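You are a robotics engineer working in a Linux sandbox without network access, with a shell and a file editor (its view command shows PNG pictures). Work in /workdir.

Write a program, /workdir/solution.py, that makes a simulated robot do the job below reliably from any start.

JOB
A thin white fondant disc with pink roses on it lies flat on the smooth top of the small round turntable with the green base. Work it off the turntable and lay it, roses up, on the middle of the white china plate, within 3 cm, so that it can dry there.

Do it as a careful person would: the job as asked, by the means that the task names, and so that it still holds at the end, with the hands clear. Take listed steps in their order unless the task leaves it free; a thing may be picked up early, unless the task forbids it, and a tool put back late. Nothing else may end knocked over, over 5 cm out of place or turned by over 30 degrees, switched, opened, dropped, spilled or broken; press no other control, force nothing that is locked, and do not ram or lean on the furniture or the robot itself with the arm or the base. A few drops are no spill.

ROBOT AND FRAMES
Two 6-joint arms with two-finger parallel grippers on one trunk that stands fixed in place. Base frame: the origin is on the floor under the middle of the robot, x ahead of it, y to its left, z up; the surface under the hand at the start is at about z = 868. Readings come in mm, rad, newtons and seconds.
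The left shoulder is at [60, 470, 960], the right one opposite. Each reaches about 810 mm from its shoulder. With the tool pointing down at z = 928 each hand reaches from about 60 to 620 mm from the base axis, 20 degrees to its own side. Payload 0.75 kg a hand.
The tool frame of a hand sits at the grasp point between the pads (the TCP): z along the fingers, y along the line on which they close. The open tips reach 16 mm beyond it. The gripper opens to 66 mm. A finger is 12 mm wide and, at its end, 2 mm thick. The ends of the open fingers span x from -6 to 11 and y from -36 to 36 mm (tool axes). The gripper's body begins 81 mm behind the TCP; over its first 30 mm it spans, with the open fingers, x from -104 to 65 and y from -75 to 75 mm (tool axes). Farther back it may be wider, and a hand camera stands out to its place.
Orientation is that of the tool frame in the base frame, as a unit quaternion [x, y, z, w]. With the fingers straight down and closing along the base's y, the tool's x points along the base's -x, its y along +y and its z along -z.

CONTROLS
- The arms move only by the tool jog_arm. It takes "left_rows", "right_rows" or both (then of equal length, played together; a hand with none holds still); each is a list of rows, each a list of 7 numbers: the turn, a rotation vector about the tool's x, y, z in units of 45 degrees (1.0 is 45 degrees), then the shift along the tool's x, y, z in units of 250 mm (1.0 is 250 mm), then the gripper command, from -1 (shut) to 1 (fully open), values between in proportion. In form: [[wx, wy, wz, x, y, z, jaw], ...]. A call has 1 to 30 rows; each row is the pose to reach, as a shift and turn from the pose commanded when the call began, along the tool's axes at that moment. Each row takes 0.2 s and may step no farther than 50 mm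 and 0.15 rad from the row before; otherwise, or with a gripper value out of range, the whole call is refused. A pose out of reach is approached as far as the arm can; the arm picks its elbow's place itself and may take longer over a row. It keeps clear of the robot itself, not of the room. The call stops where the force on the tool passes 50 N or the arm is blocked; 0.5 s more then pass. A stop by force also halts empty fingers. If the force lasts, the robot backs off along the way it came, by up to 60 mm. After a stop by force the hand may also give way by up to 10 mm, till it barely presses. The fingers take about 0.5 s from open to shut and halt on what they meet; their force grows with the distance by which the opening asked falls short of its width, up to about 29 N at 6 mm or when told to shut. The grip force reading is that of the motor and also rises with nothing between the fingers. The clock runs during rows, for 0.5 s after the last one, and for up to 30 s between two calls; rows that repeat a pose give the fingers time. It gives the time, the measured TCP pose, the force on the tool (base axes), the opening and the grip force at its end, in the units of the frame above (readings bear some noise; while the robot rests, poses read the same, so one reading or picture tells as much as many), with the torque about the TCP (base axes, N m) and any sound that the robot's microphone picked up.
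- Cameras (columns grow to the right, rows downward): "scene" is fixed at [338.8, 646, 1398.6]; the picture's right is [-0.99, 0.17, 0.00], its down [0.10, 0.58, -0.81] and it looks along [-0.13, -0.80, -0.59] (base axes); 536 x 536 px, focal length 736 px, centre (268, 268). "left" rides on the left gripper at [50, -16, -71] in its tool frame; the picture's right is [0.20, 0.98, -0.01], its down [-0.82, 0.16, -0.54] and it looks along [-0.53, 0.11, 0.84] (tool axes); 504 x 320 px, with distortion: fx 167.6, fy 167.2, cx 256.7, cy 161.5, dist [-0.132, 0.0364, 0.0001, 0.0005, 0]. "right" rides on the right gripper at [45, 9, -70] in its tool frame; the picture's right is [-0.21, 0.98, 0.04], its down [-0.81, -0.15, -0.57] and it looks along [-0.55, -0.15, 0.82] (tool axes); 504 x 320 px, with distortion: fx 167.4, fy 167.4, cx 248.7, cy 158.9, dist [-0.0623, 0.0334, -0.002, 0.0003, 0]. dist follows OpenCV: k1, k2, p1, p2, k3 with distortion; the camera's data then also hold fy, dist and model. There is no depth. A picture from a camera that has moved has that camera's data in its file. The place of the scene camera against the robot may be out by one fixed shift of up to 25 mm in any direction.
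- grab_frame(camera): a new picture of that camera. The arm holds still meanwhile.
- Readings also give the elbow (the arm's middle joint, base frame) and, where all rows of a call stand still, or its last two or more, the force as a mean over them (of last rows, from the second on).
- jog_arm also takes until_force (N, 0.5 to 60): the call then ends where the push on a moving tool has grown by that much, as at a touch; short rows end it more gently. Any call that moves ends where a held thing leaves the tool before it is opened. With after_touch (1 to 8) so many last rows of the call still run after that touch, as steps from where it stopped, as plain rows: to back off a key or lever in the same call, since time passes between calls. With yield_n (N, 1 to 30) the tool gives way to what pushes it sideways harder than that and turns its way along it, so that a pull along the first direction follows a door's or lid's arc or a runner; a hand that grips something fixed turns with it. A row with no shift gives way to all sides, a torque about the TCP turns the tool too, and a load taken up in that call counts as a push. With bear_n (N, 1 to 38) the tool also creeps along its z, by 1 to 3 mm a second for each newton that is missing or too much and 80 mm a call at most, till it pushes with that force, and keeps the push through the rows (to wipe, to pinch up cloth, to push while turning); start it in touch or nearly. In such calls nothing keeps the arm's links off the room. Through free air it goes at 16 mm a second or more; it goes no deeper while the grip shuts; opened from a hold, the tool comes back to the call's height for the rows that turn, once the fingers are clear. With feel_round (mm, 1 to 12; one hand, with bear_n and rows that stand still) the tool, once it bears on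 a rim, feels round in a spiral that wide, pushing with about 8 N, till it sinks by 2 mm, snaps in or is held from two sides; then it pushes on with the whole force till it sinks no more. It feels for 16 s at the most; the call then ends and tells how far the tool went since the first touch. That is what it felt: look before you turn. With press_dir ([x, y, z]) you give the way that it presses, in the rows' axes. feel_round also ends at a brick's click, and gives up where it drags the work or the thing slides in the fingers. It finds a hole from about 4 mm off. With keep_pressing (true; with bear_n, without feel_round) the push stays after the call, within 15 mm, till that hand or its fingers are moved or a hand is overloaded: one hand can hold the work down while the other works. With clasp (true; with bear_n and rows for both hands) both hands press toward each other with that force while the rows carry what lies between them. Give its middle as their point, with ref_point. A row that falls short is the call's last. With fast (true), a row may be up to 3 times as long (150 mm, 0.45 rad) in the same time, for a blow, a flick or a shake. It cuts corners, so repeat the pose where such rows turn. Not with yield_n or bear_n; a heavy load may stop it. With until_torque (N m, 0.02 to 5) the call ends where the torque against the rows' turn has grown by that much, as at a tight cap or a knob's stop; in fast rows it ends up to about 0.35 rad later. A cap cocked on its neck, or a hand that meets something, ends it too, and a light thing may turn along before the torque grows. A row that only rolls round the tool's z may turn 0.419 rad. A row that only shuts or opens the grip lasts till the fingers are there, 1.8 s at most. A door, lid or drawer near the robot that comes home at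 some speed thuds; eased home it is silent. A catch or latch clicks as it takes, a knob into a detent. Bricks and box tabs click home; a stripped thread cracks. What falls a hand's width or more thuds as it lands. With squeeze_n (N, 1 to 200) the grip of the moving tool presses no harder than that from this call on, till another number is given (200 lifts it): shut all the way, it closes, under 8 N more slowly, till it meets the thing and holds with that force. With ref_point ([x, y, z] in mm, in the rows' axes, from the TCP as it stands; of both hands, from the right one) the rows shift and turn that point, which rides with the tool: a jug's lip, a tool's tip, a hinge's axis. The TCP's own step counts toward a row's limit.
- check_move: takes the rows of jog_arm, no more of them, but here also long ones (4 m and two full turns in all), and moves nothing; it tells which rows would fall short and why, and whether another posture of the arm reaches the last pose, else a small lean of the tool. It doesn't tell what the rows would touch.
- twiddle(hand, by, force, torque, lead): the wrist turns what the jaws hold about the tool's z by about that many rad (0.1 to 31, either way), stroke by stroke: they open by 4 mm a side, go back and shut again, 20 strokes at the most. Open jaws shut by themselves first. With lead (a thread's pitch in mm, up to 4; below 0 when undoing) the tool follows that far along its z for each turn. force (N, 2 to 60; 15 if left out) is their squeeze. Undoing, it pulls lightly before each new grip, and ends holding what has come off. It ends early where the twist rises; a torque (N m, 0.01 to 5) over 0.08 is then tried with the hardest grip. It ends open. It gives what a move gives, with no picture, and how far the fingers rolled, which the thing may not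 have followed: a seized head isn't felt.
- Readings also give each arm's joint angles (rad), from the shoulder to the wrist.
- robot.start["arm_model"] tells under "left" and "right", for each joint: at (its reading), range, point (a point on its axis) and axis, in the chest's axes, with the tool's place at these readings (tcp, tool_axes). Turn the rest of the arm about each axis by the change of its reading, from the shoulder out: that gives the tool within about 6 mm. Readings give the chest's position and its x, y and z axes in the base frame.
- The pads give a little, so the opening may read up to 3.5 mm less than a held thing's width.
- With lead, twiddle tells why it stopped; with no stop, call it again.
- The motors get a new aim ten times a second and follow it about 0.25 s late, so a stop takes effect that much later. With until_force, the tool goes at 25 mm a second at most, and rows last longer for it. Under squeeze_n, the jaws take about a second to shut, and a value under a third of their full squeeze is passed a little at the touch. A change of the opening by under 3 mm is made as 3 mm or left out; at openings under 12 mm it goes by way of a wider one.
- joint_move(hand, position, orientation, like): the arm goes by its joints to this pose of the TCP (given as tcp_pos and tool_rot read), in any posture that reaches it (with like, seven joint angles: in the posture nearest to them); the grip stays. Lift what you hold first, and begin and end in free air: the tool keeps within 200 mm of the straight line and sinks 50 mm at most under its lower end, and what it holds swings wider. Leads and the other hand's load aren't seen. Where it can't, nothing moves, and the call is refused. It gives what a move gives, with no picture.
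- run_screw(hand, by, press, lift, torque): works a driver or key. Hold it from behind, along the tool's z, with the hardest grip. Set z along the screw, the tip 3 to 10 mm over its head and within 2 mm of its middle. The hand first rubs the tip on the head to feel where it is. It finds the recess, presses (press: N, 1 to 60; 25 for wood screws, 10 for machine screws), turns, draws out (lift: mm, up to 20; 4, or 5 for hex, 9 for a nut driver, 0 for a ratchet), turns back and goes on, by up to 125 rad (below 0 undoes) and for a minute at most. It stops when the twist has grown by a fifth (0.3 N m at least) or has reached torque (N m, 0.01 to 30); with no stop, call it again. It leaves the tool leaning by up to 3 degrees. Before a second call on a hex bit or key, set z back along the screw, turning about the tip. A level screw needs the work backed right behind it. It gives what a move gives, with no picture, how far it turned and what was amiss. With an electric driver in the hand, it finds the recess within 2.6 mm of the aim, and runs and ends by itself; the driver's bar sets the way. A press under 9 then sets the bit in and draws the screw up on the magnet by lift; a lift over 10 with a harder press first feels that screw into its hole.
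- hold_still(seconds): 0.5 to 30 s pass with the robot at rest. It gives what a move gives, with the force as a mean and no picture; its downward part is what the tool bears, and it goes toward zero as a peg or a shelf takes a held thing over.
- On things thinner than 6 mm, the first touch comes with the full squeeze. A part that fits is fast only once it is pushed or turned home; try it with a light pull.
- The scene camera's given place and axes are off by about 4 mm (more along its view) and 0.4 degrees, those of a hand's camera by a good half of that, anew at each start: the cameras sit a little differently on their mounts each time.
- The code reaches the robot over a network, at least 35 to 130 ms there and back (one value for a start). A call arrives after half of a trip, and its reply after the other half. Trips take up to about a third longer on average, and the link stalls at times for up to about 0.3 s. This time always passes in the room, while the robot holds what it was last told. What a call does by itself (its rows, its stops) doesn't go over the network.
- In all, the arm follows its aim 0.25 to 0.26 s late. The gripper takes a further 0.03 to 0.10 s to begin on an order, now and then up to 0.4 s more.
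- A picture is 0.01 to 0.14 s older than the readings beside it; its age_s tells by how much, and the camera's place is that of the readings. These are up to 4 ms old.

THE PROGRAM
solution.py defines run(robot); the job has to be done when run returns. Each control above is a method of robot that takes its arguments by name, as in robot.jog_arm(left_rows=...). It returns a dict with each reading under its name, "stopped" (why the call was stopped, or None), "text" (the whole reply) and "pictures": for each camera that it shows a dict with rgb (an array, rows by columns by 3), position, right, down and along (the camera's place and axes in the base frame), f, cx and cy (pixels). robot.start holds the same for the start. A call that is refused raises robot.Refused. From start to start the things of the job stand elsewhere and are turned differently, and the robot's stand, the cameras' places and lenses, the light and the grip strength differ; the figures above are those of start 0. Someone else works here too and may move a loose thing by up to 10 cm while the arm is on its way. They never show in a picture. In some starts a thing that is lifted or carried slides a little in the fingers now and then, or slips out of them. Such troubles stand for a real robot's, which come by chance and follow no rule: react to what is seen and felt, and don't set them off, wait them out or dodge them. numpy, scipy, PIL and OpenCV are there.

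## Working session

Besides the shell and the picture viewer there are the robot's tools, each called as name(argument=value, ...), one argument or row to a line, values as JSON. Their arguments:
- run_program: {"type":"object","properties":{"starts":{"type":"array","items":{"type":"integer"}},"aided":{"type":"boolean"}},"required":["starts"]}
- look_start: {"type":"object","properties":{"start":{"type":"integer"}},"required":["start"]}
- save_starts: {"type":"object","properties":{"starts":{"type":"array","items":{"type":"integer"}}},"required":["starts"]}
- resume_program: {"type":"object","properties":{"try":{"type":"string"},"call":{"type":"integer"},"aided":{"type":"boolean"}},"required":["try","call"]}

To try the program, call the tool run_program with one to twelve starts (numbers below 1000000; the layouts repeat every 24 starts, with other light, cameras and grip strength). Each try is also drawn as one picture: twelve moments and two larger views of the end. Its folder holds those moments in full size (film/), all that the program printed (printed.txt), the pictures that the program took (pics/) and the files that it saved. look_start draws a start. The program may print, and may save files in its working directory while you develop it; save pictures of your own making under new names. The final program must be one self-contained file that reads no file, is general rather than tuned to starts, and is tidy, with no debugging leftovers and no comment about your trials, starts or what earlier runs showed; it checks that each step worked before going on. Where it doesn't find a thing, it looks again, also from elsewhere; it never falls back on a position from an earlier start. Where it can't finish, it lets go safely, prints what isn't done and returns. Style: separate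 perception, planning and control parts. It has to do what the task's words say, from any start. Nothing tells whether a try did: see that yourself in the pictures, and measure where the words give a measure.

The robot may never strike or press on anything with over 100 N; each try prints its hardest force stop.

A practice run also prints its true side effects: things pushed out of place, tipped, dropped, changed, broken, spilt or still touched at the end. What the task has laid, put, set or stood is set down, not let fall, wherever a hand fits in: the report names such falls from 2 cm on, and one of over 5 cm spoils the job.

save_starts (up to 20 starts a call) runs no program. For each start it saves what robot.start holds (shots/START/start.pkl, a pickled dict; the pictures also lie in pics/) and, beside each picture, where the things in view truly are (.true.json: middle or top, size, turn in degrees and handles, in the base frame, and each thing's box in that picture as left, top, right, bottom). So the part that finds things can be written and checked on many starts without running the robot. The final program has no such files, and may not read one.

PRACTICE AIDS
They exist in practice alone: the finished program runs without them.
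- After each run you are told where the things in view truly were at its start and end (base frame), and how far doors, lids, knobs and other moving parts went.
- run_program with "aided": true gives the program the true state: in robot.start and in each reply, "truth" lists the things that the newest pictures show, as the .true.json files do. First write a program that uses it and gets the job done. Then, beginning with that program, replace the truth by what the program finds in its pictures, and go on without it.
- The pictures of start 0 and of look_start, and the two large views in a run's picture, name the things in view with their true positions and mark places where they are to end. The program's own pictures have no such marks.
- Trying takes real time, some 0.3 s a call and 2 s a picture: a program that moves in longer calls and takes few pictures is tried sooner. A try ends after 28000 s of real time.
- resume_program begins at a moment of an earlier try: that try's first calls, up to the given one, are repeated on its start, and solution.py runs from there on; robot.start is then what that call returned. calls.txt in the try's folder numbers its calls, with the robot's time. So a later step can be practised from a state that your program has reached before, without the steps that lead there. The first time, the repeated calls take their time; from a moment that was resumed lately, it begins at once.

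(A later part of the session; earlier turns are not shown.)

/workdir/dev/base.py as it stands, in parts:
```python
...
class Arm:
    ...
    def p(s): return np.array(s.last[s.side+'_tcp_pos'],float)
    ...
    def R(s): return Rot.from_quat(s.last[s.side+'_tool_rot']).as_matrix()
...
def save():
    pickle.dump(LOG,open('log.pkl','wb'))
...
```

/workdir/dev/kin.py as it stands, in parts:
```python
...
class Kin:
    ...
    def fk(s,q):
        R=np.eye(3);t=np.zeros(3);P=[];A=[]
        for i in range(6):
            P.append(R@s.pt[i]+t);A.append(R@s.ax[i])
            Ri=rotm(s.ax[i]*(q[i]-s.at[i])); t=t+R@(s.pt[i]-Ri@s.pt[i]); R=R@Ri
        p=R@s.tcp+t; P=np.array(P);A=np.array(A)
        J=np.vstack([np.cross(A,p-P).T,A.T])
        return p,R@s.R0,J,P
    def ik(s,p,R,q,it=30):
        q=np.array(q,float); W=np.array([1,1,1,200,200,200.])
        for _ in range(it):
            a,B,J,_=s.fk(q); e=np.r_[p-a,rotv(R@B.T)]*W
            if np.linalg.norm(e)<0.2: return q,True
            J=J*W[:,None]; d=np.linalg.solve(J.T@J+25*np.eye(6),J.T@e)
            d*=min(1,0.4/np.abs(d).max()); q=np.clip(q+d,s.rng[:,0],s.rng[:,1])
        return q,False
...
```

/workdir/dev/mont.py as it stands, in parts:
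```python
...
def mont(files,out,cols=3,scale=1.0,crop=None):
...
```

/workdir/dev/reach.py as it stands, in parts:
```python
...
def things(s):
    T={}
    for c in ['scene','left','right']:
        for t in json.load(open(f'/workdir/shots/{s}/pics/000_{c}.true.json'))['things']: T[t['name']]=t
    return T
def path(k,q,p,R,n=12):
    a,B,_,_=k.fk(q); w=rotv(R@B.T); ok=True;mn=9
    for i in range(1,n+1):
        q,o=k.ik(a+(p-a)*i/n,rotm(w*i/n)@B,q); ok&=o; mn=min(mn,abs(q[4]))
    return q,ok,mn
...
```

run_program(
  starts=[0,24],
  aided=true,
)

```text
start 0: the program ran to its end; ended at 86 s after 82 calls; force stops 0; side effects: none; picture: runs/005_start0/film.png
truly, at the start (base frame, mm): pink rose topper middle [360.0, -76.0, 917.0], turned -70.0 degrees; side plate middle [335.0, 161.0, 878.0], turned 1.0 degrees; turntable plate middle [398.0, -83.0, 909.0], turned to 0.0 degrees (shut 0.0, open 360.0); icing turntable middle [398.0, -83.0, 885.0], turned -89.0 degrees; green liner brush middle [615.0, -203.0, 872.0], turned -176.0 degrees; orange wash brush middle [622.0, -251.0, 872.0], turned -180.0 degrees; purple paintbrush middle [642.0, 73.0, 872.0], turned -56.0 degrees; part-painted topper middle [584.0, 205.0, 870.0], turned -86.0 degrees; pink dusting brush middle [629.0, -300.0, 872.0], turned 176.0 degrees; washing-up liquid middle [440.0, 533.0, 981.0], turned -157.0 degrees; gold dust pan middle [725.0, -94.0, 874.0], turned -80.0 degrees; plain topper middle [705.0, 91.0, 870.0], turned -47.0 degrees
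truly, at the end (base frame, mm): pink rose topper middle [360.0, -76.0, 917.0], turned -70.0 degrees; side plate middle [335.0, 161.0, 878.0], turned 1.0 degrees; turntable plate middle [398.0, -83.0, 909.0], turned to 0.0 degrees (shut 0.0, open 360.0); icing turntable middle [398.0, -83.0, 885.0], turned -89.0 degrees; green liner brush middle [615.0, -203.0, 872.0], turned -176.0 degrees; orange wash brush middle [622.0, -251.0, 872.0], turned -180.0 degrees; purple paintbrush middle [642.0, 73.0, 872.0], turned -56.0 degrees; pink dusting brush middle [629.0, -300.0, 872.0], turned 176.0 degrees; part-painted topper middle [584.0, 205.0, 870.0], turned -86.0 degrees; gold dust pan middle [725.0, -94.0, 874.0], turned -80.0 degrees; washing-up liquid middle [440.0, 533.0, 981.0], turned -157.0 degrees; plain topper middle [705.0, 91.0, 870.0], turned -47.0 degrees
truly, parts that move: turntable plate turns from 0 (shut) to 360 (open) degrees: 0 at the start, 0 to 0 on the way, 0 at the end

start 24: the program ran to its end; ended at 76 s after 82 calls; force stops 0; side effects: none; picture: runs/005_start24/film.png
truly, at the start (base frame, mm): pink rose topper middle [360.0, -76.0, 917.0], turned -70.0 degrees; side plate middle [335.0, 161.0, 878.0], turned 1.0 degrees; turntable plate middle [398.0, -83.0, 909.0], turned to 0.0 degrees (shut 0.0, open 360.0); icing turntable middle [398.0, -83.0, 885.0], turned -89.0 degrees; part-painted topper middle [584.0, 205.0, 870.0], turned -86.0 degrees; green liner brush middle [615.0, -203.0, 872.0], turned -176.0 degrees; orange wash brush middle [622.0, -251.0, 872.0], turned -180.0 degrees; purple paintbrush middle [642.0, 73.0, 872.0], turned -56.0 degrees; pink dusting brush middle [629.0, -300.0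, 872.0], turned 176.0 degrees; washing-up liquid middle [440.0, 533.0, 981.0], turned -157.0 degrees; gold dust pan middle [725.0, -94.0, 874.0], turned -80.0 degrees; plain topper middle [705.0, 91.0, 870.0], turned -47.0 degrees
truly, at the end (base frame, mm): pink rose topper middle [360.0, -76.0, 917.0], turned -70.0 degrees; side plate middle [335.0, 161.0, 878.0], turned 1.0 degrees; turntable plate middle [398.0, -83.0, 909.0], turned to 0.0 degrees (shut 0.0, open 360.0); icing turntable middle [398.0, -83.0, 885.0], turned -89.0 degrees; green liner brush middle [615.0, -203.0, 872.0], turned -176.0 degrees; part-painted topper middle [584.0, 205.0, 870.0], turned -86.0 degrees; orange wash brush middle [622.0, -251.0, 872.0], turned -180.0 degrees; purple paintbrush middle [642.0, 73.0, 872.0], turned -56.0 degrees; gold dust pan middle [725.0, -94.0, 874.0], turned -80.0 degrees; washing-up liquid middle [440.0, 533.0, 981.0], turned -157.0 degrees; plain topper middle [705.0, 91.0, 870.0], turned -47.0 degrees
truly, parts that move: turntable plate turns from 0 (shut) to 360 (open) degrees: 0 at the start, 0 to 0 on the way, 0 at the end
```

```bash
cd /workdir; cat > dev/track.py <<'E'
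import sys;sys.path.insert(0,'/workdir/dev')
from kin import *
import pickle
np.set_printoptions(precision=1,suppress=True,linewidth=200,formatter={'float':lambda x:'%5.1f'%x})
L=pickle.load(open(sys.argv[1]+'/log.pkl','rb')); st=L.pop(); k=Kin(st,'right')
qp=k.at
for tag,cp,cR,r in L:
    q=np.array(r['right_joint angles'])[k.idx]; p=np.array(r['right_tcp_pos']);R=Rot.from_quat(r['right_tool_rot']).as_matrix()
    a,B,J,_=k.fk(q); qc,_=k.ik(cp,cR,q)
    tau=J[:3].T@np.array(r['right_wrist_force'])/1000+J[3:].T@np.array(r['right_ft_torque'])
    print('%-6s'%tag,'fk%.1f'%np.linalg.norm(a-p),'dq',(q-qp)*1000,'e',(q-qc)*1000,'ez%5.1f'%(p-cp)[2],'tau',tau[[1,2,4]]); qp=q
E
python3 dev/track.py runs/005_start0
```

```text
init   fk0.6 dq [ 11.6 -210.6 281.2 -198.7 -279.4 -175.4] e [ -2.2  25.1 -12.7   7.1  11.5   2.0] ez -8.8 tau [ -1.3  -6.4  -4.3]
down   fk0.4 dq [  0.0  -4.0  19.0  -2.0 -16.0   0.0] e [ -2.2  21.9  -4.9   5.4   5.6  -0.1] ez -9.6 tau [ -1.2  -6.6  -4.5]
down   fk0.3 dq [  0.0   0.0   9.0  -1.0 -10.0   0.0] e [ -2.1  22.6  -6.8   4.7   5.7  -2.2] ez -9.0 tau [ -1.4  -6.6  -4.4]
down   fk0.2 dq [  0.0  -1.0  10.0   0.0  -9.0   0.0] e [ -2.1  22.1  -7.6   5.0   6.7  -4.3] ez -8.3 tau [ -1.2  -6.1  -4.1]
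down   fk0.3 dq [  0.0   0.0   9.0   0.0  -8.0   0.0] e [ -2.1  22.5  -9.1   5.4   8.7  -6.4] ez -8.1 tau [ -1.8  -6.6  -4.2]
down   fk0.6 dq [  0.0   0.0  11.0   0.0 -11.0   2.0] e [ -2.1  22.8  -8.6   5.8   7.6  -6.6] ez -7.9 tau [ -1.2  -6.2  -4.1]
down   fk0.6 dq [  0.0   0.0  10.0   0.0 -10.0   2.0] e [ -2.1  23.0  -8.9   6.2   7.5  -6.7] ez -8.0 tau [ -1.0  -6.1  -4.1]
down   fk0.1 dq [  0.0   0.0   7.0  -2.0  -7.0   1.0] e [ -2.1  23.0 -11.9   4.6  10.3  -7.8] ez -7.5 tau [ -1.2  -6.2  -4.0]
down   fk0.4 dq [  0.0   0.0  12.0   0.0 -13.0   2.0] e [ -2.1  23.0  -9.9   5.1   7.1  -7.9] ez -7.7 tau [ -1.2  -6.1  -4.0]
down   fk0.3 dq [  0.0   0.0   9.0   0.0 -10.0   2.0] e [ -2.1  22.8 -10.7   5.6   6.8  -8.0] ez -7.5 tau [ -1.2  -6.0  -3.9]
down   fk0.3 dq [  0.0   0.0  10.0   0.0 -11.0   3.0] e [ -2.1  22.6 -10.3   6.1   5.5  -7.2] ez -7.6 tau [ -1.4  -5.9  -3.7]
down   fk0.6 dq [  0.0   0.0  13.0   0.0 -10.0   2.0] e [ -2.1  22.3  -6.9   6.6   5.1  -7.3] ez -8.3 tau [ -1.3  -6.2  -4.0]
down   fk0.4 dq [  0.0   0.0  10.0  -2.0 -11.0   2.0] e [ -2.1  21.8  -6.2   5.2   3.7  -7.4] ez -8.3 tau [ -0.9  -6.1  -4.0]
back   fk0.3 dq [  5.0 -13.0  21.0  -2.0  -5.0  10.0] e [ -5.3  21.9  -3.9   5.2   2.5  -7.0] ez -9.5 tau [ -1.1  -6.3  -4.1]
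back   fk0.4 dq [  9.0 -12.0  14.0  -1.0   0.0   9.0] e [ -4.7  22.6  -8.0   6.3   6.0  -7.6] ez -8.5 tau [ -1.0  -6.4  -4.1]
back   fk0.3 dq [  8.0 -12.0  17.0  -2.0  -1.0  11.0] e [ -5.2  23.2  -8.8   6.4   8.2  -6.3] ez -8.4 tau [ -1.3  -6.6  -4.1]
back   fk0.1 dq [  9.0 -14.0  18.0  -4.0  -4.0   8.0] e [ -4.8  21.6  -8.1   4.5   7.1  -8.2] ez -7.7 tau [ -0.8  -6.0  -3.9]
back   fk0.8 dq [  9.0 -11.0  19.0  -1.0  -5.0  13.0] e [ -4.6  22.8  -6.1   5.6   4.9  -5.2] ez -9.0 tau [ -0.7  -5.6  -3.6]
back   fk0.4 dq [  9.0 -14.0  19.0  -2.0  -4.0  10.0] e [ -4.6  20.9  -3.6   5.7   3.3  -5.3] ez -8.2 tau [ -1.3  -6.4  -3.9]
back   fk0.6 dq [  8.0 -12.0  16.0  -4.0  -3.0   9.0] e [ -5.7  20.7  -3.8   3.8   2.5  -6.5] ez -8.3 tau [ -0.8  -6.1  -3.9]
back   fk0.2 dq [ 11.0 -10.0  16.0  -1.0  -4.0  12.0] e [ -3.9  22.4  -3.7   5.0   0.5  -4.9] ez -8.8 tau [ -0.8  -5.9  -3.7]
back   fk0.4 dq [ 10.0 -14.0  14.0  -4.0   0.0  12.0] e [ -3.4  19.9  -5.1   3.1   2.1  -3.3] ez -7.5 tau [ -0.7  -5.8  -3.7]
back   fk0.4 dq [  9.0 -12.0  15.0  -2.0   0.0   9.0] e [ -3.9  19.2  -5.1   3.2   3.6  -4.9] ez -7.0 tau [ -0.5  -5.8  -3.7]
back   fk0.4 dq [ 12.0 -11.0  14.0  -3.0   0.0  12.0] e [ -1.7  19.4  -5.9   2.4   4.8  -3.6] ez -6.5 tau [ -0.6  -5.7  -3.6]
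back   fk0.5 dq [  9.0 -12.0  14.0  -2.0   0.0  11.0] e [ -2.6  18.4  -6.3   2.5   5.8  -3.4] ez -6.2 tau [ -0.5  -5.6  -3.5]
hold   fk0.5 dq [  0.0   0.0   0.0   0.0   0.0   1.0] e [ -2.6  18.4  -6.3   2.5   5.8  -2.4] ez -6.3 tau [ -0.8  -5.7  -3.5]
hold   fk0.5 dq [  0.0   0.0   0.0   0.0   0.0   0.0] e [ -2.6  18.4  -6.3   2.5   5.8  -2.4] ez -6.3 tau [ -0.5  -5.8  -3.7]
up     fk0.4 dq [  0.0   0.0   0.0   0.0   0.0   0.0] e [ -2.6  19.9   5.1   1.6  -6.7   0.7] ez-10.4 tau [  2.2  -0.4  -1.7]
up     fk0.5 dq [  0.0  -2.0  -3.0   0.0  14.0   0.0] e [ -2.7  19.2  13.9   0.8  -5.5   3.8] ez-12.3 tau [  4.0   3.2   0.0]
up     fk0.5 dq [  2.0  -2.0 -14.0   0.0  16.0  -3.0] e [ -0.7  18.1  12.2   0.0  -2.3   4.0] ez-11.6 tau [  3.7   3.2   0.2]
up     fk0.6 dq [  0.0   0.0 -14.0   0.0  12.0  -2.0] e [ -0.7  18.8  10.6  -0.7  -3.0   5.1] ez-11.8 tau [  3.7   3.1   0.1]
up     fk0.5 dq [  0.0  -1.0  -7.0   0.0  11.0  -3.0] e [ -0.6  17.8  16.8  -1.5  -4.9   5.3] ez-12.7 tau [  3.9   3.2   0.1]
up     fk0.5 dq [  0.0  -2.0 -12.0   0.0  10.0  -4.0] e [ -0.7  16.9  16.8  -2.2  -7.6   4.4] ez-12.9 tau [  3.7   3.2   0.2]
up     fk0.4 dq [  0.0   0.0 -16.0   2.0  16.0  -3.0] e [ -0.7  17.0  14.0  -0.8  -4.6   4.5] ez-12.1 tau [  4.0   3.1  -0.1]
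up     fk0.4 dq [  0.0   0.0 -12.0   0.0  12.0  -4.0] e [ -0.7  17.1  15.2  -1.4  -5.5   3.6] ez-12.3 tau [  3.6   3.0   0.1]
fwd    fk0.3 dq [ -7.0   0.0 -18.0   3.0   0.0 -12.0] e [  4.2   3.0  15.5  -0.8  -7.0   4.3] ez -6.5 tau [  2.9   4.4   1.6]
fwd    fk0.7 dq [-13.0   0.0 -19.0   2.0   4.0 -14.0] e [  2.9 -11.1  15.0  -1.3  -4.6   2.9] ez  0.0 tau [  1.9   5.6   2.9]
fwd    fk0.2 dq [-10.0   9.0 -23.0   4.0   3.0 -12.0] e [  4.3 -16.2  10.9   0.2  -3.6   3.3] ez  3.4 tau [  2.2   6.3   3.4]
fwd    fk0.5 dq [-10.0  15.0 -19.0   3.0   2.0 -12.0] e [  5.5 -15.7  11.3   0.8  -4.0   3.5] ez  3.0 tau [  2.2   6.6   3.7]
fwd    fk0.9 dq [-13.0  13.0 -15.0   2.0   3.0 -13.0] e [  3.4 -17.5  16.4   0.4  -3.8   2.5] ez  3.2 tau [  2.0   6.2   3.6]
fwd    fk0.8 dq [-10.0  14.0 -21.0   3.0   4.0 -10.0] e [  4.1 -18.6  16.1   1.0  -3.0   4.4] ez  3.7 tau [  2.0   6.2   3.5]
fwd    fk0.9 dq [-11.0  17.0 -25.0   2.0   3.0 -12.0] e [  3.6 -16.9  12.5   0.6  -3.6   4.1] ez  2.9 tau [  1.9   6.3   3.7]
fwd    fk0.6 dq [ -8.0  16.0 -19.0   2.0   4.0 -11.0] e [  5.9 -16.6  15.4   0.2  -3.6   4.6] ez  3.1 tau [  2.0   6.3   3.7]
lat    fk0.2 dq [-14.0   0.0  -2.0   3.0   0.0 -12.0] e [  5.1 -12.9   8.2   0.5   0.6   5.4] ez  2.9 tau [  0.1   2.4   2.0]
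lat    fk0.2 dq [-14.0   0.0   0.0   4.0   0.0 -14.0] e [  4.3  -9.4   3.3   1.7   4.6   4.2] ez  2.8 tau [ -0.9  -0.8   0.0]
lat    fk0.8 dq [-16.0   0.0   2.0   3.0  -2.0 -16.0] e [  1.6  -6.2   0.9   1.8   6.5   1.1] ez  2.9 tau [ -1.8  -3.2  -1.3]
lat    fk0.7 dq [-14.0   0.0   0.0   4.0  -3.0 -14.0] e [  0.9  -3.2  -3.2   2.9   7.3   0.2] ez  2.8 tau [ -2.0  -4.4  -2.1]
lat    fk0.7 dq [-12.0   0.0   9.0   3.0  -7.0 -12.0] e [  2.3  -0.6   2.0   3.0   4.0   1.3] ez -0.2 tau [ -2.0  -4.7  -2.4]
lat    fk1.0 dq [-16.0   0.0   0.0   4.0  -2.0 -16.0] e [ -0.2   1.8  -1.3   4.0   5.6  -1.4] ez  0.0 tau [ -1.4  -3.7  -1.9]
slowup fk0.3 dq [ 79.0  36.0 -260.0 -16.0 221.0  35.0] e [ -1.1 -17.0  19.3   2.5 -10.4   1.1] ez  1.8 tau [  3.3   7.1   4.3]
hold   fk0.7 dq [  1.0   0.0  -2.0  -2.0   4.0   0.0] e [ -0.1 -17.0  17.3   0.5  -6.4   1.1] ez  2.2 tau [  2.7   6.6   4.3]
slowdn fk0.6 dq [  0.0   0.0 232.0  -1.0 -203.0  44.0] e [ -0.1  19.4  -5.6   2.2   4.3  -0.4] ez -7.9 tau [ -1.3  -6.2  -4.0]
hold   fk0.6 dq [  0.0   0.0   2.0   0.0  -1.0   0.0] e [ -0.1  19.5  -3.6   2.2   3.3  -0.4] ez -8.2 tau [ -1.3  -6.3  -4.1]
fastup fk0.3 dq [  0.0   0.0 -227.0   0.0 200.0 -39.0] e [ -0.1 -16.9  24.2  -0.6 -10.3   6.1] ez  0.3 tau [  2.6   6.0   3.7]
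hold   fk0.4 dq [  0.0   0.0  -5.0   0.0   6.0   0.0] e [ -0.1 -17.0  19.3  -0.5  -4.4   6.1] ez  1.8 tau [  2.8   6.2   3.8]
fastdn fk0.3 dq [  0.0   0.0 235.0   0.0 -208.0  41.0] e [ -0.1  19.5  -0.7   2.2   1.3   1.5] ez -9.0 tau [ -0.7  -6.0  -4.3]
hold   fk0.5 dq [  0.0   0.0   5.0   0.0  -5.0   1.0] e [ -0.1  19.7   4.1   2.2  -3.6   2.5] ez-11.0 tau [ -1.3  -6.5  -4.3]
side   fk0.4 dq [297.0 -270.0 658.0 -997.0 -496.0 -710.0] e [  5.1  19.9  -8.0  -0.8  16.9  18.0] ez -4.9 tau [  1.5  -3.6  -2.2]
down   fk0.2 dq [  2.0  -2.0  13.0 -12.0  -5.0  11.0] e [  7.1  13.2  -3.7  -2.7  16.7  12.9] ez -3.6 tau [  0.8  -3.6  -1.9]
down   fk0.6 dq [  0.0   0.0   5.0 -11.0  -9.0   8.0] e [  7.2   8.2  -7.2  -3.4  12.4   4.6] ez -0.6 tau [ -0.0  -3.4  -1.5]
down   fk0.3 dq [  0.0   0.0  10.0  -8.0  -3.0  12.0] e [  7.2   3.1  -5.6  -0.8  13.9   0.0] ez  1.2 tau [ -0.3  -3.6  -1.4]
down   fk0.3 dq [  0.0   0.0   7.0  -9.0  -4.0  16.0] e [  7.2  -2.1  -6.9   0.9  14.3  -0.7] ez  3.8 tau [ -0.9  -3.4  -1.1]
down   fk0.4 dq [  0.0   0.0   7.0 -14.0  -7.0  19.0] e [  7.2  -7.4  -8.2  -2.2  11.6   1.4] ez  6.5 tau [ -2.4  -3.4  -0.3]
down   fk0.7 dq [  0.0   0.0  11.0 -11.0  -3.0  16.0] e [  7.2 -13.0  -5.2  -2.1  12.7   0.2] ez  8.2 tau [ -2.1  -2.7  -0.1]
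down   fk0.4 dq [  0.0   4.0   5.0  -8.0  -4.0  16.0] e [  7.2 -14.7  -8.1   1.1  12.7  -0.9] ez  9.8 tau [ -2.4  -2.8   0.1]
down   fk1.1 dq [  0.0   7.0  11.0 -14.0  -3.0  19.0] e [  7.2 -13.8  -4.7  -1.5  13.5   0.7] ez  9.2 tau [ -2.6  -2.8   0.2]
fwd    fk0.5 dq [-11.0   7.0   0.0  -2.0 -11.0   0.0] e [ 10.0 -14.4   4.5  -1.5  13.9   7.2] ez  5.6 tau [ -1.2   1.1   1.4]
fwd    fk0.9 dq [-14.0   8.0   0.0  -2.0 -10.0  -5.0] e [  9.4 -14.2  13.9  -1.8  15.1   8.8] ez  2.3 tau [ -0.0   4.3   2.3]
fwd    fk0.9 dq [-14.0   4.0  -9.0   0.0 -11.0  -9.0] e [  8.7 -18.0  14.6  -0.6  15.0   6.5] ez  3.4 tau [ -0.3   3.8   2.1]
fwd    fk0.6 dq [-14.0  10.0 -14.0   0.0 -12.0 -10.0] e [  7.7 -16.0  10.5   0.3  13.7   3.5] ez  3.8 tau [ -0.5   3.9   2.4]
fwd    fk0.2 dq [-12.0   7.0  -9.0   0.0 -10.0  -6.0] e [  8.6 -17.2  11.7   1.1  14.3   4.6] ez  3.6 tau [  0.1   4.1   2.1]
fwd    fk0.3 dq [-14.0  11.0 -12.0  -2.0 -13.0  -7.0] e [  7.2 -14.5  10.2  -0.5  11.6   4.8] ez  3.0 tau [ -0.0   4.0   2.1]
fwd    fk0.5 dq [-12.0   7.0  -7.0  -1.0 -12.0  -3.0] e [  7.6 -16.0  14.0  -1.2   9.8   9.1] ez  2.5 tau [ -0.2   3.7   2.0]
fwd    fk0.6 dq [-16.0   8.0 -11.0  -2.0 -10.0  -7.0] e [  3.8 -16.6  14.0  -3.3   9.8   9.6] ez  2.3 tau [ -0.6   3.7   2.3]
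up     fk0.4 dq [ -1.0   2.0  -8.0   7.0  -2.0 -18.0] e [  2.8  -9.0  13.5  -9.5   4.1   9.9] ez  0.5 tau [  0.6   4.3   1.9]
up     fk1.1 dq [  0.0   0.0  -7.0  16.0   0.0 -17.0] e [  2.8  -3.4  14.2  -6.5   0.3  11.1] ez -2.1 tau [  1.7   4.3   1.0]
up     fk0.4 dq [  0.0   0.0  -9.0  10.0   5.0 -18.0] e [  2.8   2.0  13.0  -9.3   1.4  11.0] ez -4.6 tau [  2.0   3.9   0.7]
up     fk0.8 dq [  0.0   0.0  -3.0  12.0   5.0 -13.0] e [  2.8   7.4  17.8  -9.8   2.2  15.8] ez -8.3 tau [  3.1   3.8   0.3]
up     fk0.3 dq [  0.0   0.0 -13.0  13.0   4.0 -20.0] e [  2.8  12.4  12.9  -9.3   2.0  13.4] ez -9.6 tau [  3.7   4.3   0.3]
up     fk0.4 dq [  0.0   0.0  -8.0  12.0   3.0 -17.0] e [  2.8  17.4  13.0  -9.6   0.6  13.8] ez-11.5 tau [  4.0   4.2   0.1]
up     fk0.5 dq [  0.0  -2.0  -7.0  12.0   6.0 -18.0] e [  2.8  19.6  15.1  -9.9   2.0  13.3] ez-13.9 tau [  4.2   3.6  -0.3]
up     fk0.4 dq [  0.0  -3.0 -11.0  12.0   5.0 -19.0] e [  2.8  21.1  12.8  -9.9   2.2  11.5] ez-13.6 tau [  4.4   3.9  -0.2]
```

```bash
cd /workdir; cat > dev/cam.py <<'E'
import numpy as np, cv2
class Cam:
    def __init__(s,pic):
        s.rgb=np.asarray(pic['rgb']); s.p=np.array(pic['position'],float)
        M=np.column_stack([pic['right'],pic['down'],pic['along']]).astype(float); U,_,V=np.linalg.svd(M); s.R=U@V
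        s.f=np.array([pic['f'],pic.get('fy',pic['f'])],float); s.c=np.array([pic['cx'],pic['cy']],float)
        s.dist=np.array(pic['dist'],float) if pic.get('dist') is not None else np.zeros(5)
    def lens(s,X):
        x=X[...,0]/X[...,2];y=X[...,1]/X[...,2];r2=x*x+y*y;k1,k2,p1,p2,k3=s.dist
        g=1+r2*(k1+r2*(k2+r2*k3))
        return np.stack([x*g+2*p1*x*y+p2*(r2+2*x*x),y*g+p1*(r2+2*y*y)+2*p2*x*y],-1)*s.f+s.c
    def project(s,P): return s.lens((np.asarray(P,float)-s.p)@s.R)
    def sight(s,uv):
        uv=np.asarray(uv,float).reshape(-1,1,2)
        K=np.array([[s.f[0],0,s.c[0]],[0,s.f[1],s.c[1]],[0,0,1]])
        n=cv2.undistortPointsIter(uv,K,s.dist,None,None,(3,40,1e-6)).reshape(-1,2)
        d=np.c_[n,np.ones(len(n))]; return d/np.linalg.norm(d,axis=1)[:,None]
    def onplane(s,uv,z):
        d=s.sight(uv)@s.R.T; return s.p+d*((z-s.p[2])/d[:,2])[:,None]
    def rectify(s,c,half,res,yaw=0.):
        g=np.arange(-half,half+1e-6,res); X,Y=np.meshgrid(g,-g)
        P=np.stack([c[0]+X*np.cos(yaw)-Y*np.sin(yaw),c[1]+X*np.sin(yaw)+Y*np.cos(yaw),np.full_like(X,c[2])],-1)
        uv=s.project(P).astype(np.float32)
        return cv2.remap(s.rgb,uv[...,0],uv[...,1],cv2.INTER_CUBIC)
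E
python3 - <<'E'
import sys;sys.path.insert(0,'/workdir/dev')
from cam import *; from reach import things; from mont import mont
import pickle
from PIL import Image
ims=[]
for s in range(24):
    d=pickle.load(open(f'/workdir/shots/{s}/start.pkl','rb'));T=things(s);t=T['pink rose topper']
    c=Cam(d['pictures']['scene'])
    ims.append(Image.fromarray(c.rectify(np.array(t['centre']),55,0.5,np.radians(t['yaw']))))
    pc=d['pictures']
    print(s,'scene f',pc['scene']['f'],pc['scene'].get('dist'),pc['scene']['rgb'].shape,[ (pc[k]['f'],pc[k]['model'],pc[k]['dist'][:2].tolist()) for k in ('left','right')])
mont(ims,'/workdir/dev/v.png',8)
E
```

```text
0 scene f 736.3 None (536, 536, 3) [(167.6, 'radial', [-0.132, 0.0364]), (167.4, 'radial', [-0.0623, 0.0334])]
1 scene f 725.6 None (536, 536, 3) [(158.8, 'radial', [-0.0857, 0.0288]), (150.4, 'radial', [-0.0992, 0.0246])]
2 scene f 695.8 None (536, 536, 3) [(156.5, 'radial', [-0.1068, 0.0261]), (171.1, 'radial', [-0.1298, 0.0355])]
3 scene f 717.8 None (536, 536, 3) [(154.8, 'radial', [-0.0896, 0.0279]), (140.1, 'radial', [-0.0885, 0.0063])]
4 scene f 693.8 None (536, 536, 3) [(157.3, 'radial', [-0.0558, 0.0256]), (161.1, 'radial', [-0.1201, 0.0312])]
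5 scene f 514.4 None (536, 536, 3) [(144.4, 'radial', [-0.0728, 0.0188]), (154.9, 'radial', [-0.1052, 0.0256])]
6 scene f 653.8 None (536, 536, 3) [(149.2, 'radial', [-0.072, 0.0037]), (159.7, 'radial', [-0.1106, 0.0299])]
7 scene f 736.3 None (536, 536, 3) [(138.7, 'radial', [-0.0985, 0.0167]), (156.3, 'radial', [-0.084, 0.0264])]
8 scene f 561.2 None (536, 536, 3) [(160.2, 'radial', [-0.0738, 0.0281]), (150.2, 'radial', [-0.1, 0.0068])]
9 scene f 676.4 None (536, 536, 3) [(150.8, 'radial', [-0.0961, 0.0238]), (145.9, 'radial', [-0.1036, 0.0203])]
10 scene f 715.3 None (536, 536, 3) [(164.6, 'radial', [-0.0767, 0.0336]), (171.2, 'radial', [-0.0896, 0.0356])]
11 scene f 679.6 None (536, 536, 3) [(163.1, 'radial', [-0.0677, 0.0296]), (158.8, 'radial', [-0.0826, 0.0301])]
12 scene f 736.3 None (536, 536, 3) [(163.8, 'radial', [-0.0952, 0.0338]), (126.5, 'radial', [-0.0735, 0.0113])]
13 scene f 736.3 None (536, 536, 3) [(121.0, 'radial', [-0.0655, 0.0067]), (143.2, 'radial', [-0.1106, 0.0147])]
14 scene f 608.1 None (536, 536, 3) [(165.8, 'radial', [-0.0584, 0.0293]), (148.9, 'radial', [-0.0809, 0.0221])]
15 scene f 736.3 None (536, 536, 3) [(152.9, 'radial', [-0.0598, 0.0241]), (145.5, 'radial', [-0.0829, 0.0213])]
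16 scene f 734.7 None (536, 536, 3) [(141.1, 'radial', [-0.0847, 0.0189]), (149.6, 'radial', [-0.0758, 0.0222])]
17 scene f 736.3 None (536, 536, 3) [(131.8, 'radial', [-0.0621, 0.0144]), (155.1, 'radial', [-0.0767, 0.0231])]
18 scene f 726.9 None (536, 536, 3) [(186.6, 'radial', [-0.1029, 0.0526]), (150.0, 'radial', [-0.1055, 0.0257])]
19 scene f 712.2 None (536, 536, 3) [(139.8, 'radial', [-0.103, 0.0166]), (132.7, 'radial', [-0.1001, 0.0132])]
20 scene f 736.3 None (536, 536, 3) [(140.1, 'radial', [-0.0985, 0.0182]), (115.5, 'radial', [-0.057, 0.0082])]
21 scene f 736.3 None (536, 536, 3) [(174.7, 'radial', [-0.0833, 0.0406]), (145.3, 'radial', [-0.1132, 0.0182])]
22 scene f 697.5 None (536, 536, 3) [(156.9, 'radial', [-0.1167, 0.0273]), (149.4, 'radial', [-0.1127, 0.0188])]
23 scene f 618.2 None (536, 536, 3) [(163.8, 'radial', [-0.1091, 0.0313]), (150.5, 'radial', [-0.1347, 0.0186])]
```

View /workdir/dev/v.png

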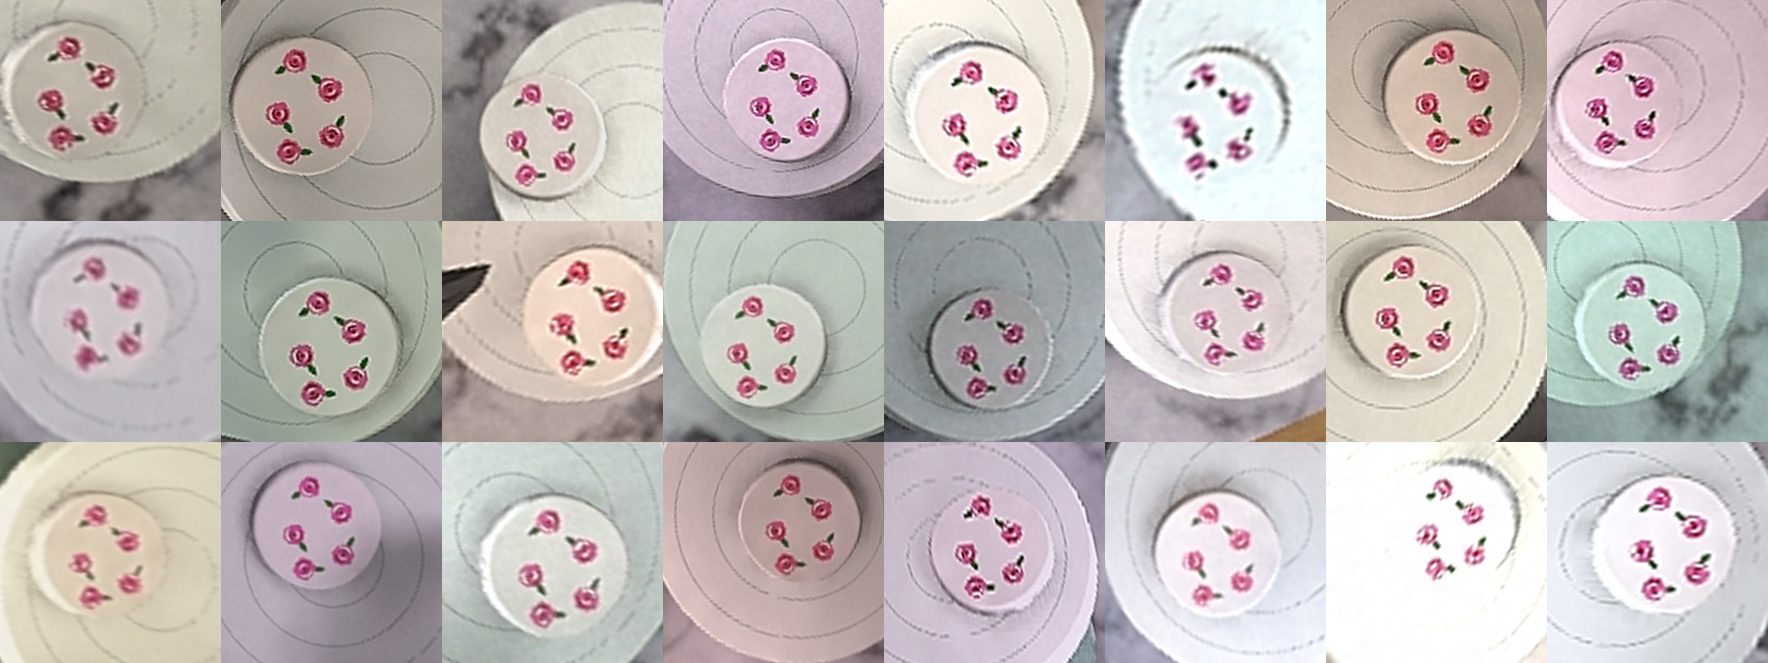

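```bash
cd /workdir; cat > dev/tmpl.py <<'E'
import sys;sys.path.insert(0,'/workdir/dev')
from cam import *; from reach import things; from mont import mont
import pickle
from PIL import Image
from scipy import ndimage as ni
res=0.2;half=60
def maps(im):
    im=im.astype(np.float32); w=np.median(im[200:400,200:400].reshape(-1,3),0); n=im/w
    return n[...,0]-n[...,1],n
acc=[];ref=None;sc=[]
for s in [1,3,6,9,11,14,17,19,2,4,7,12,13,15,18,20,23,0]:
    d=pickle.load(open(f'/workdir/shots/{s}/start.pkl','rb'));T=things(s);t=T['pink rose topper']
    c=Cam(d['pictures']['scene']); k=t['size'][0]/72;C=np.array(t['centre']);yaw=np.radians(t['yaw'])
    a,n=maps(c.rectify(C,half*k,res*k,yaw)[:601,:601])
    y,x=ni.center_of_mass(a>0.2); o=np.array([x-300,300-y])*res*k
    C[:2]+=np.array([[np.cos(yaw),-np.sin(yaw)],[np.sin(yaw),np.cos(yaw)]])@o
    a,n=maps(c.rectify(C,half*k,res*k,yaw)[:601,:601])
    if ref is None: ref=a
    W=np.eye(2,3,dtype=np.float32)
    _,W=cv2.findTransformECC(cv2.GaussianBlur(ref,(0,0),5),cv2.GaussianBlur(a,(0,0),5),W,cv2.MOTION_AFFINE)
    sc.append(W[:,:2].copy())
    acc.append(cv2.warpAffine(n,W,(601,601),flags=cv2.WARP_INVERSE_MAP+1))
print(np.mean(sc,0),np.std(sc,0))
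M=np.mean(acc,0)
A=np.mean(sc,0); M=cv2.warpAffine(M,np.c_[A,300-A@[300,300]],(601,601))
np.save('/workdir/dev/M.npy',M)
g=M.mean(2)
Image.fromarray(np.hstack([np.clip(M*220,0,255),np.repeat(np.clip((g-0.85)*1200,0,255)[...,None],3,2)]).astype(np.uint8)).save('/workdir/dev/v.png')
pts=[]
for th in np.linspace(0,2*np.pi,72,endpoint=False):
    r=np.arange(150,215,.5); v=ni.map_coordinates(ni.gaussian_filter(g,2),[300+r*np.sin(th),300+r*np.cos(th)]); i=np.argmin(np.gradient(v)); pts.append([300+r[i]*np.cos(th),300+r[i]*np.sin(th)])
pts=np.array(pts); s=np.linalg.lstsq(np.c_[2*pts,np.ones(72)],(pts**2).sum(1),rcond=None)[0]; c0=s[:2];R=np.sqrt(s[2]+c0@c0)
print(c0,R*res,(np.linalg.norm(pts-c0,axis=1)*res).round(1)[::3])
R=35.75/res
a=M[...,0]-M[...,1]
for sg,thr in ((1,0.12),(-1,0.06)):
    l,n=ni.label(sg*a>thr)
    for i in range(1,n+1):
        m=ni.binary_fill_holes(l==i)
        if m.sum()<50: continue
        w=np.clip(sg*a,0,None)*ni.binary_dilation(m,iterations=8)
        y,x=ni.center_of_mass(w); y2,x2=ni.center_of_mass(m)
        print(sg,'%.3f %.3f'%((x-c0[0])/R,-(y-c0[1])/R),' %.3f %.3f'%((x2-c0[0])/R,-(y2-c0[1])/R),np.sqrt(m.sum()/np.pi)/R,(sg*a)[m].mean())
E
python3 dev/tmpl.py
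```

```text
[[0.99 0.  ]
 [0.   1.  ]] [[0.01 0.01]
 [0.01 0.01]]
[298.62 290.56] 34.44770175331208 [34.6 34.6 34.  34.2 34.6 34.8 34.5 34.4 34.8 34.6 33.8 34.2 34.5 34.8 34.7 34.6 33.5 35.3 34.6 34.4 34.4 34.4 34.6 34.5]
1 -0.125 0.639  -0.127 0.633 0.17570729841053417 0.306244
1 0.366 0.223  0.361 0.230 0.17759652691424116 0.2981773
1 -0.358 -0.099  -0.365 -0.103 0.1725895940916438 0.29621997
1 0.381 -0.436  0.383 -0.434 0.17345326717868328 0.30284065
1 -0.219 -0.629  -0.216 -0.635 0.17734392011041253 0.29942173
-1 -0.347 0.494  -0.341 0.497 0.044970429160723024 0.0748321
-1 0.150 0.391  0.157 0.389 0.03929568486377981 0.06828347
-1 0.512 -0.201  0.511 -0.206 0.04407540573345399 0.07027974
-1 -0.215 -0.315  -0.218 -0.310 0.052436482885679474 0.079570174
-1 0.054 -0.641  0.048 -0.639 0.03399444911746293 0.0673957
```

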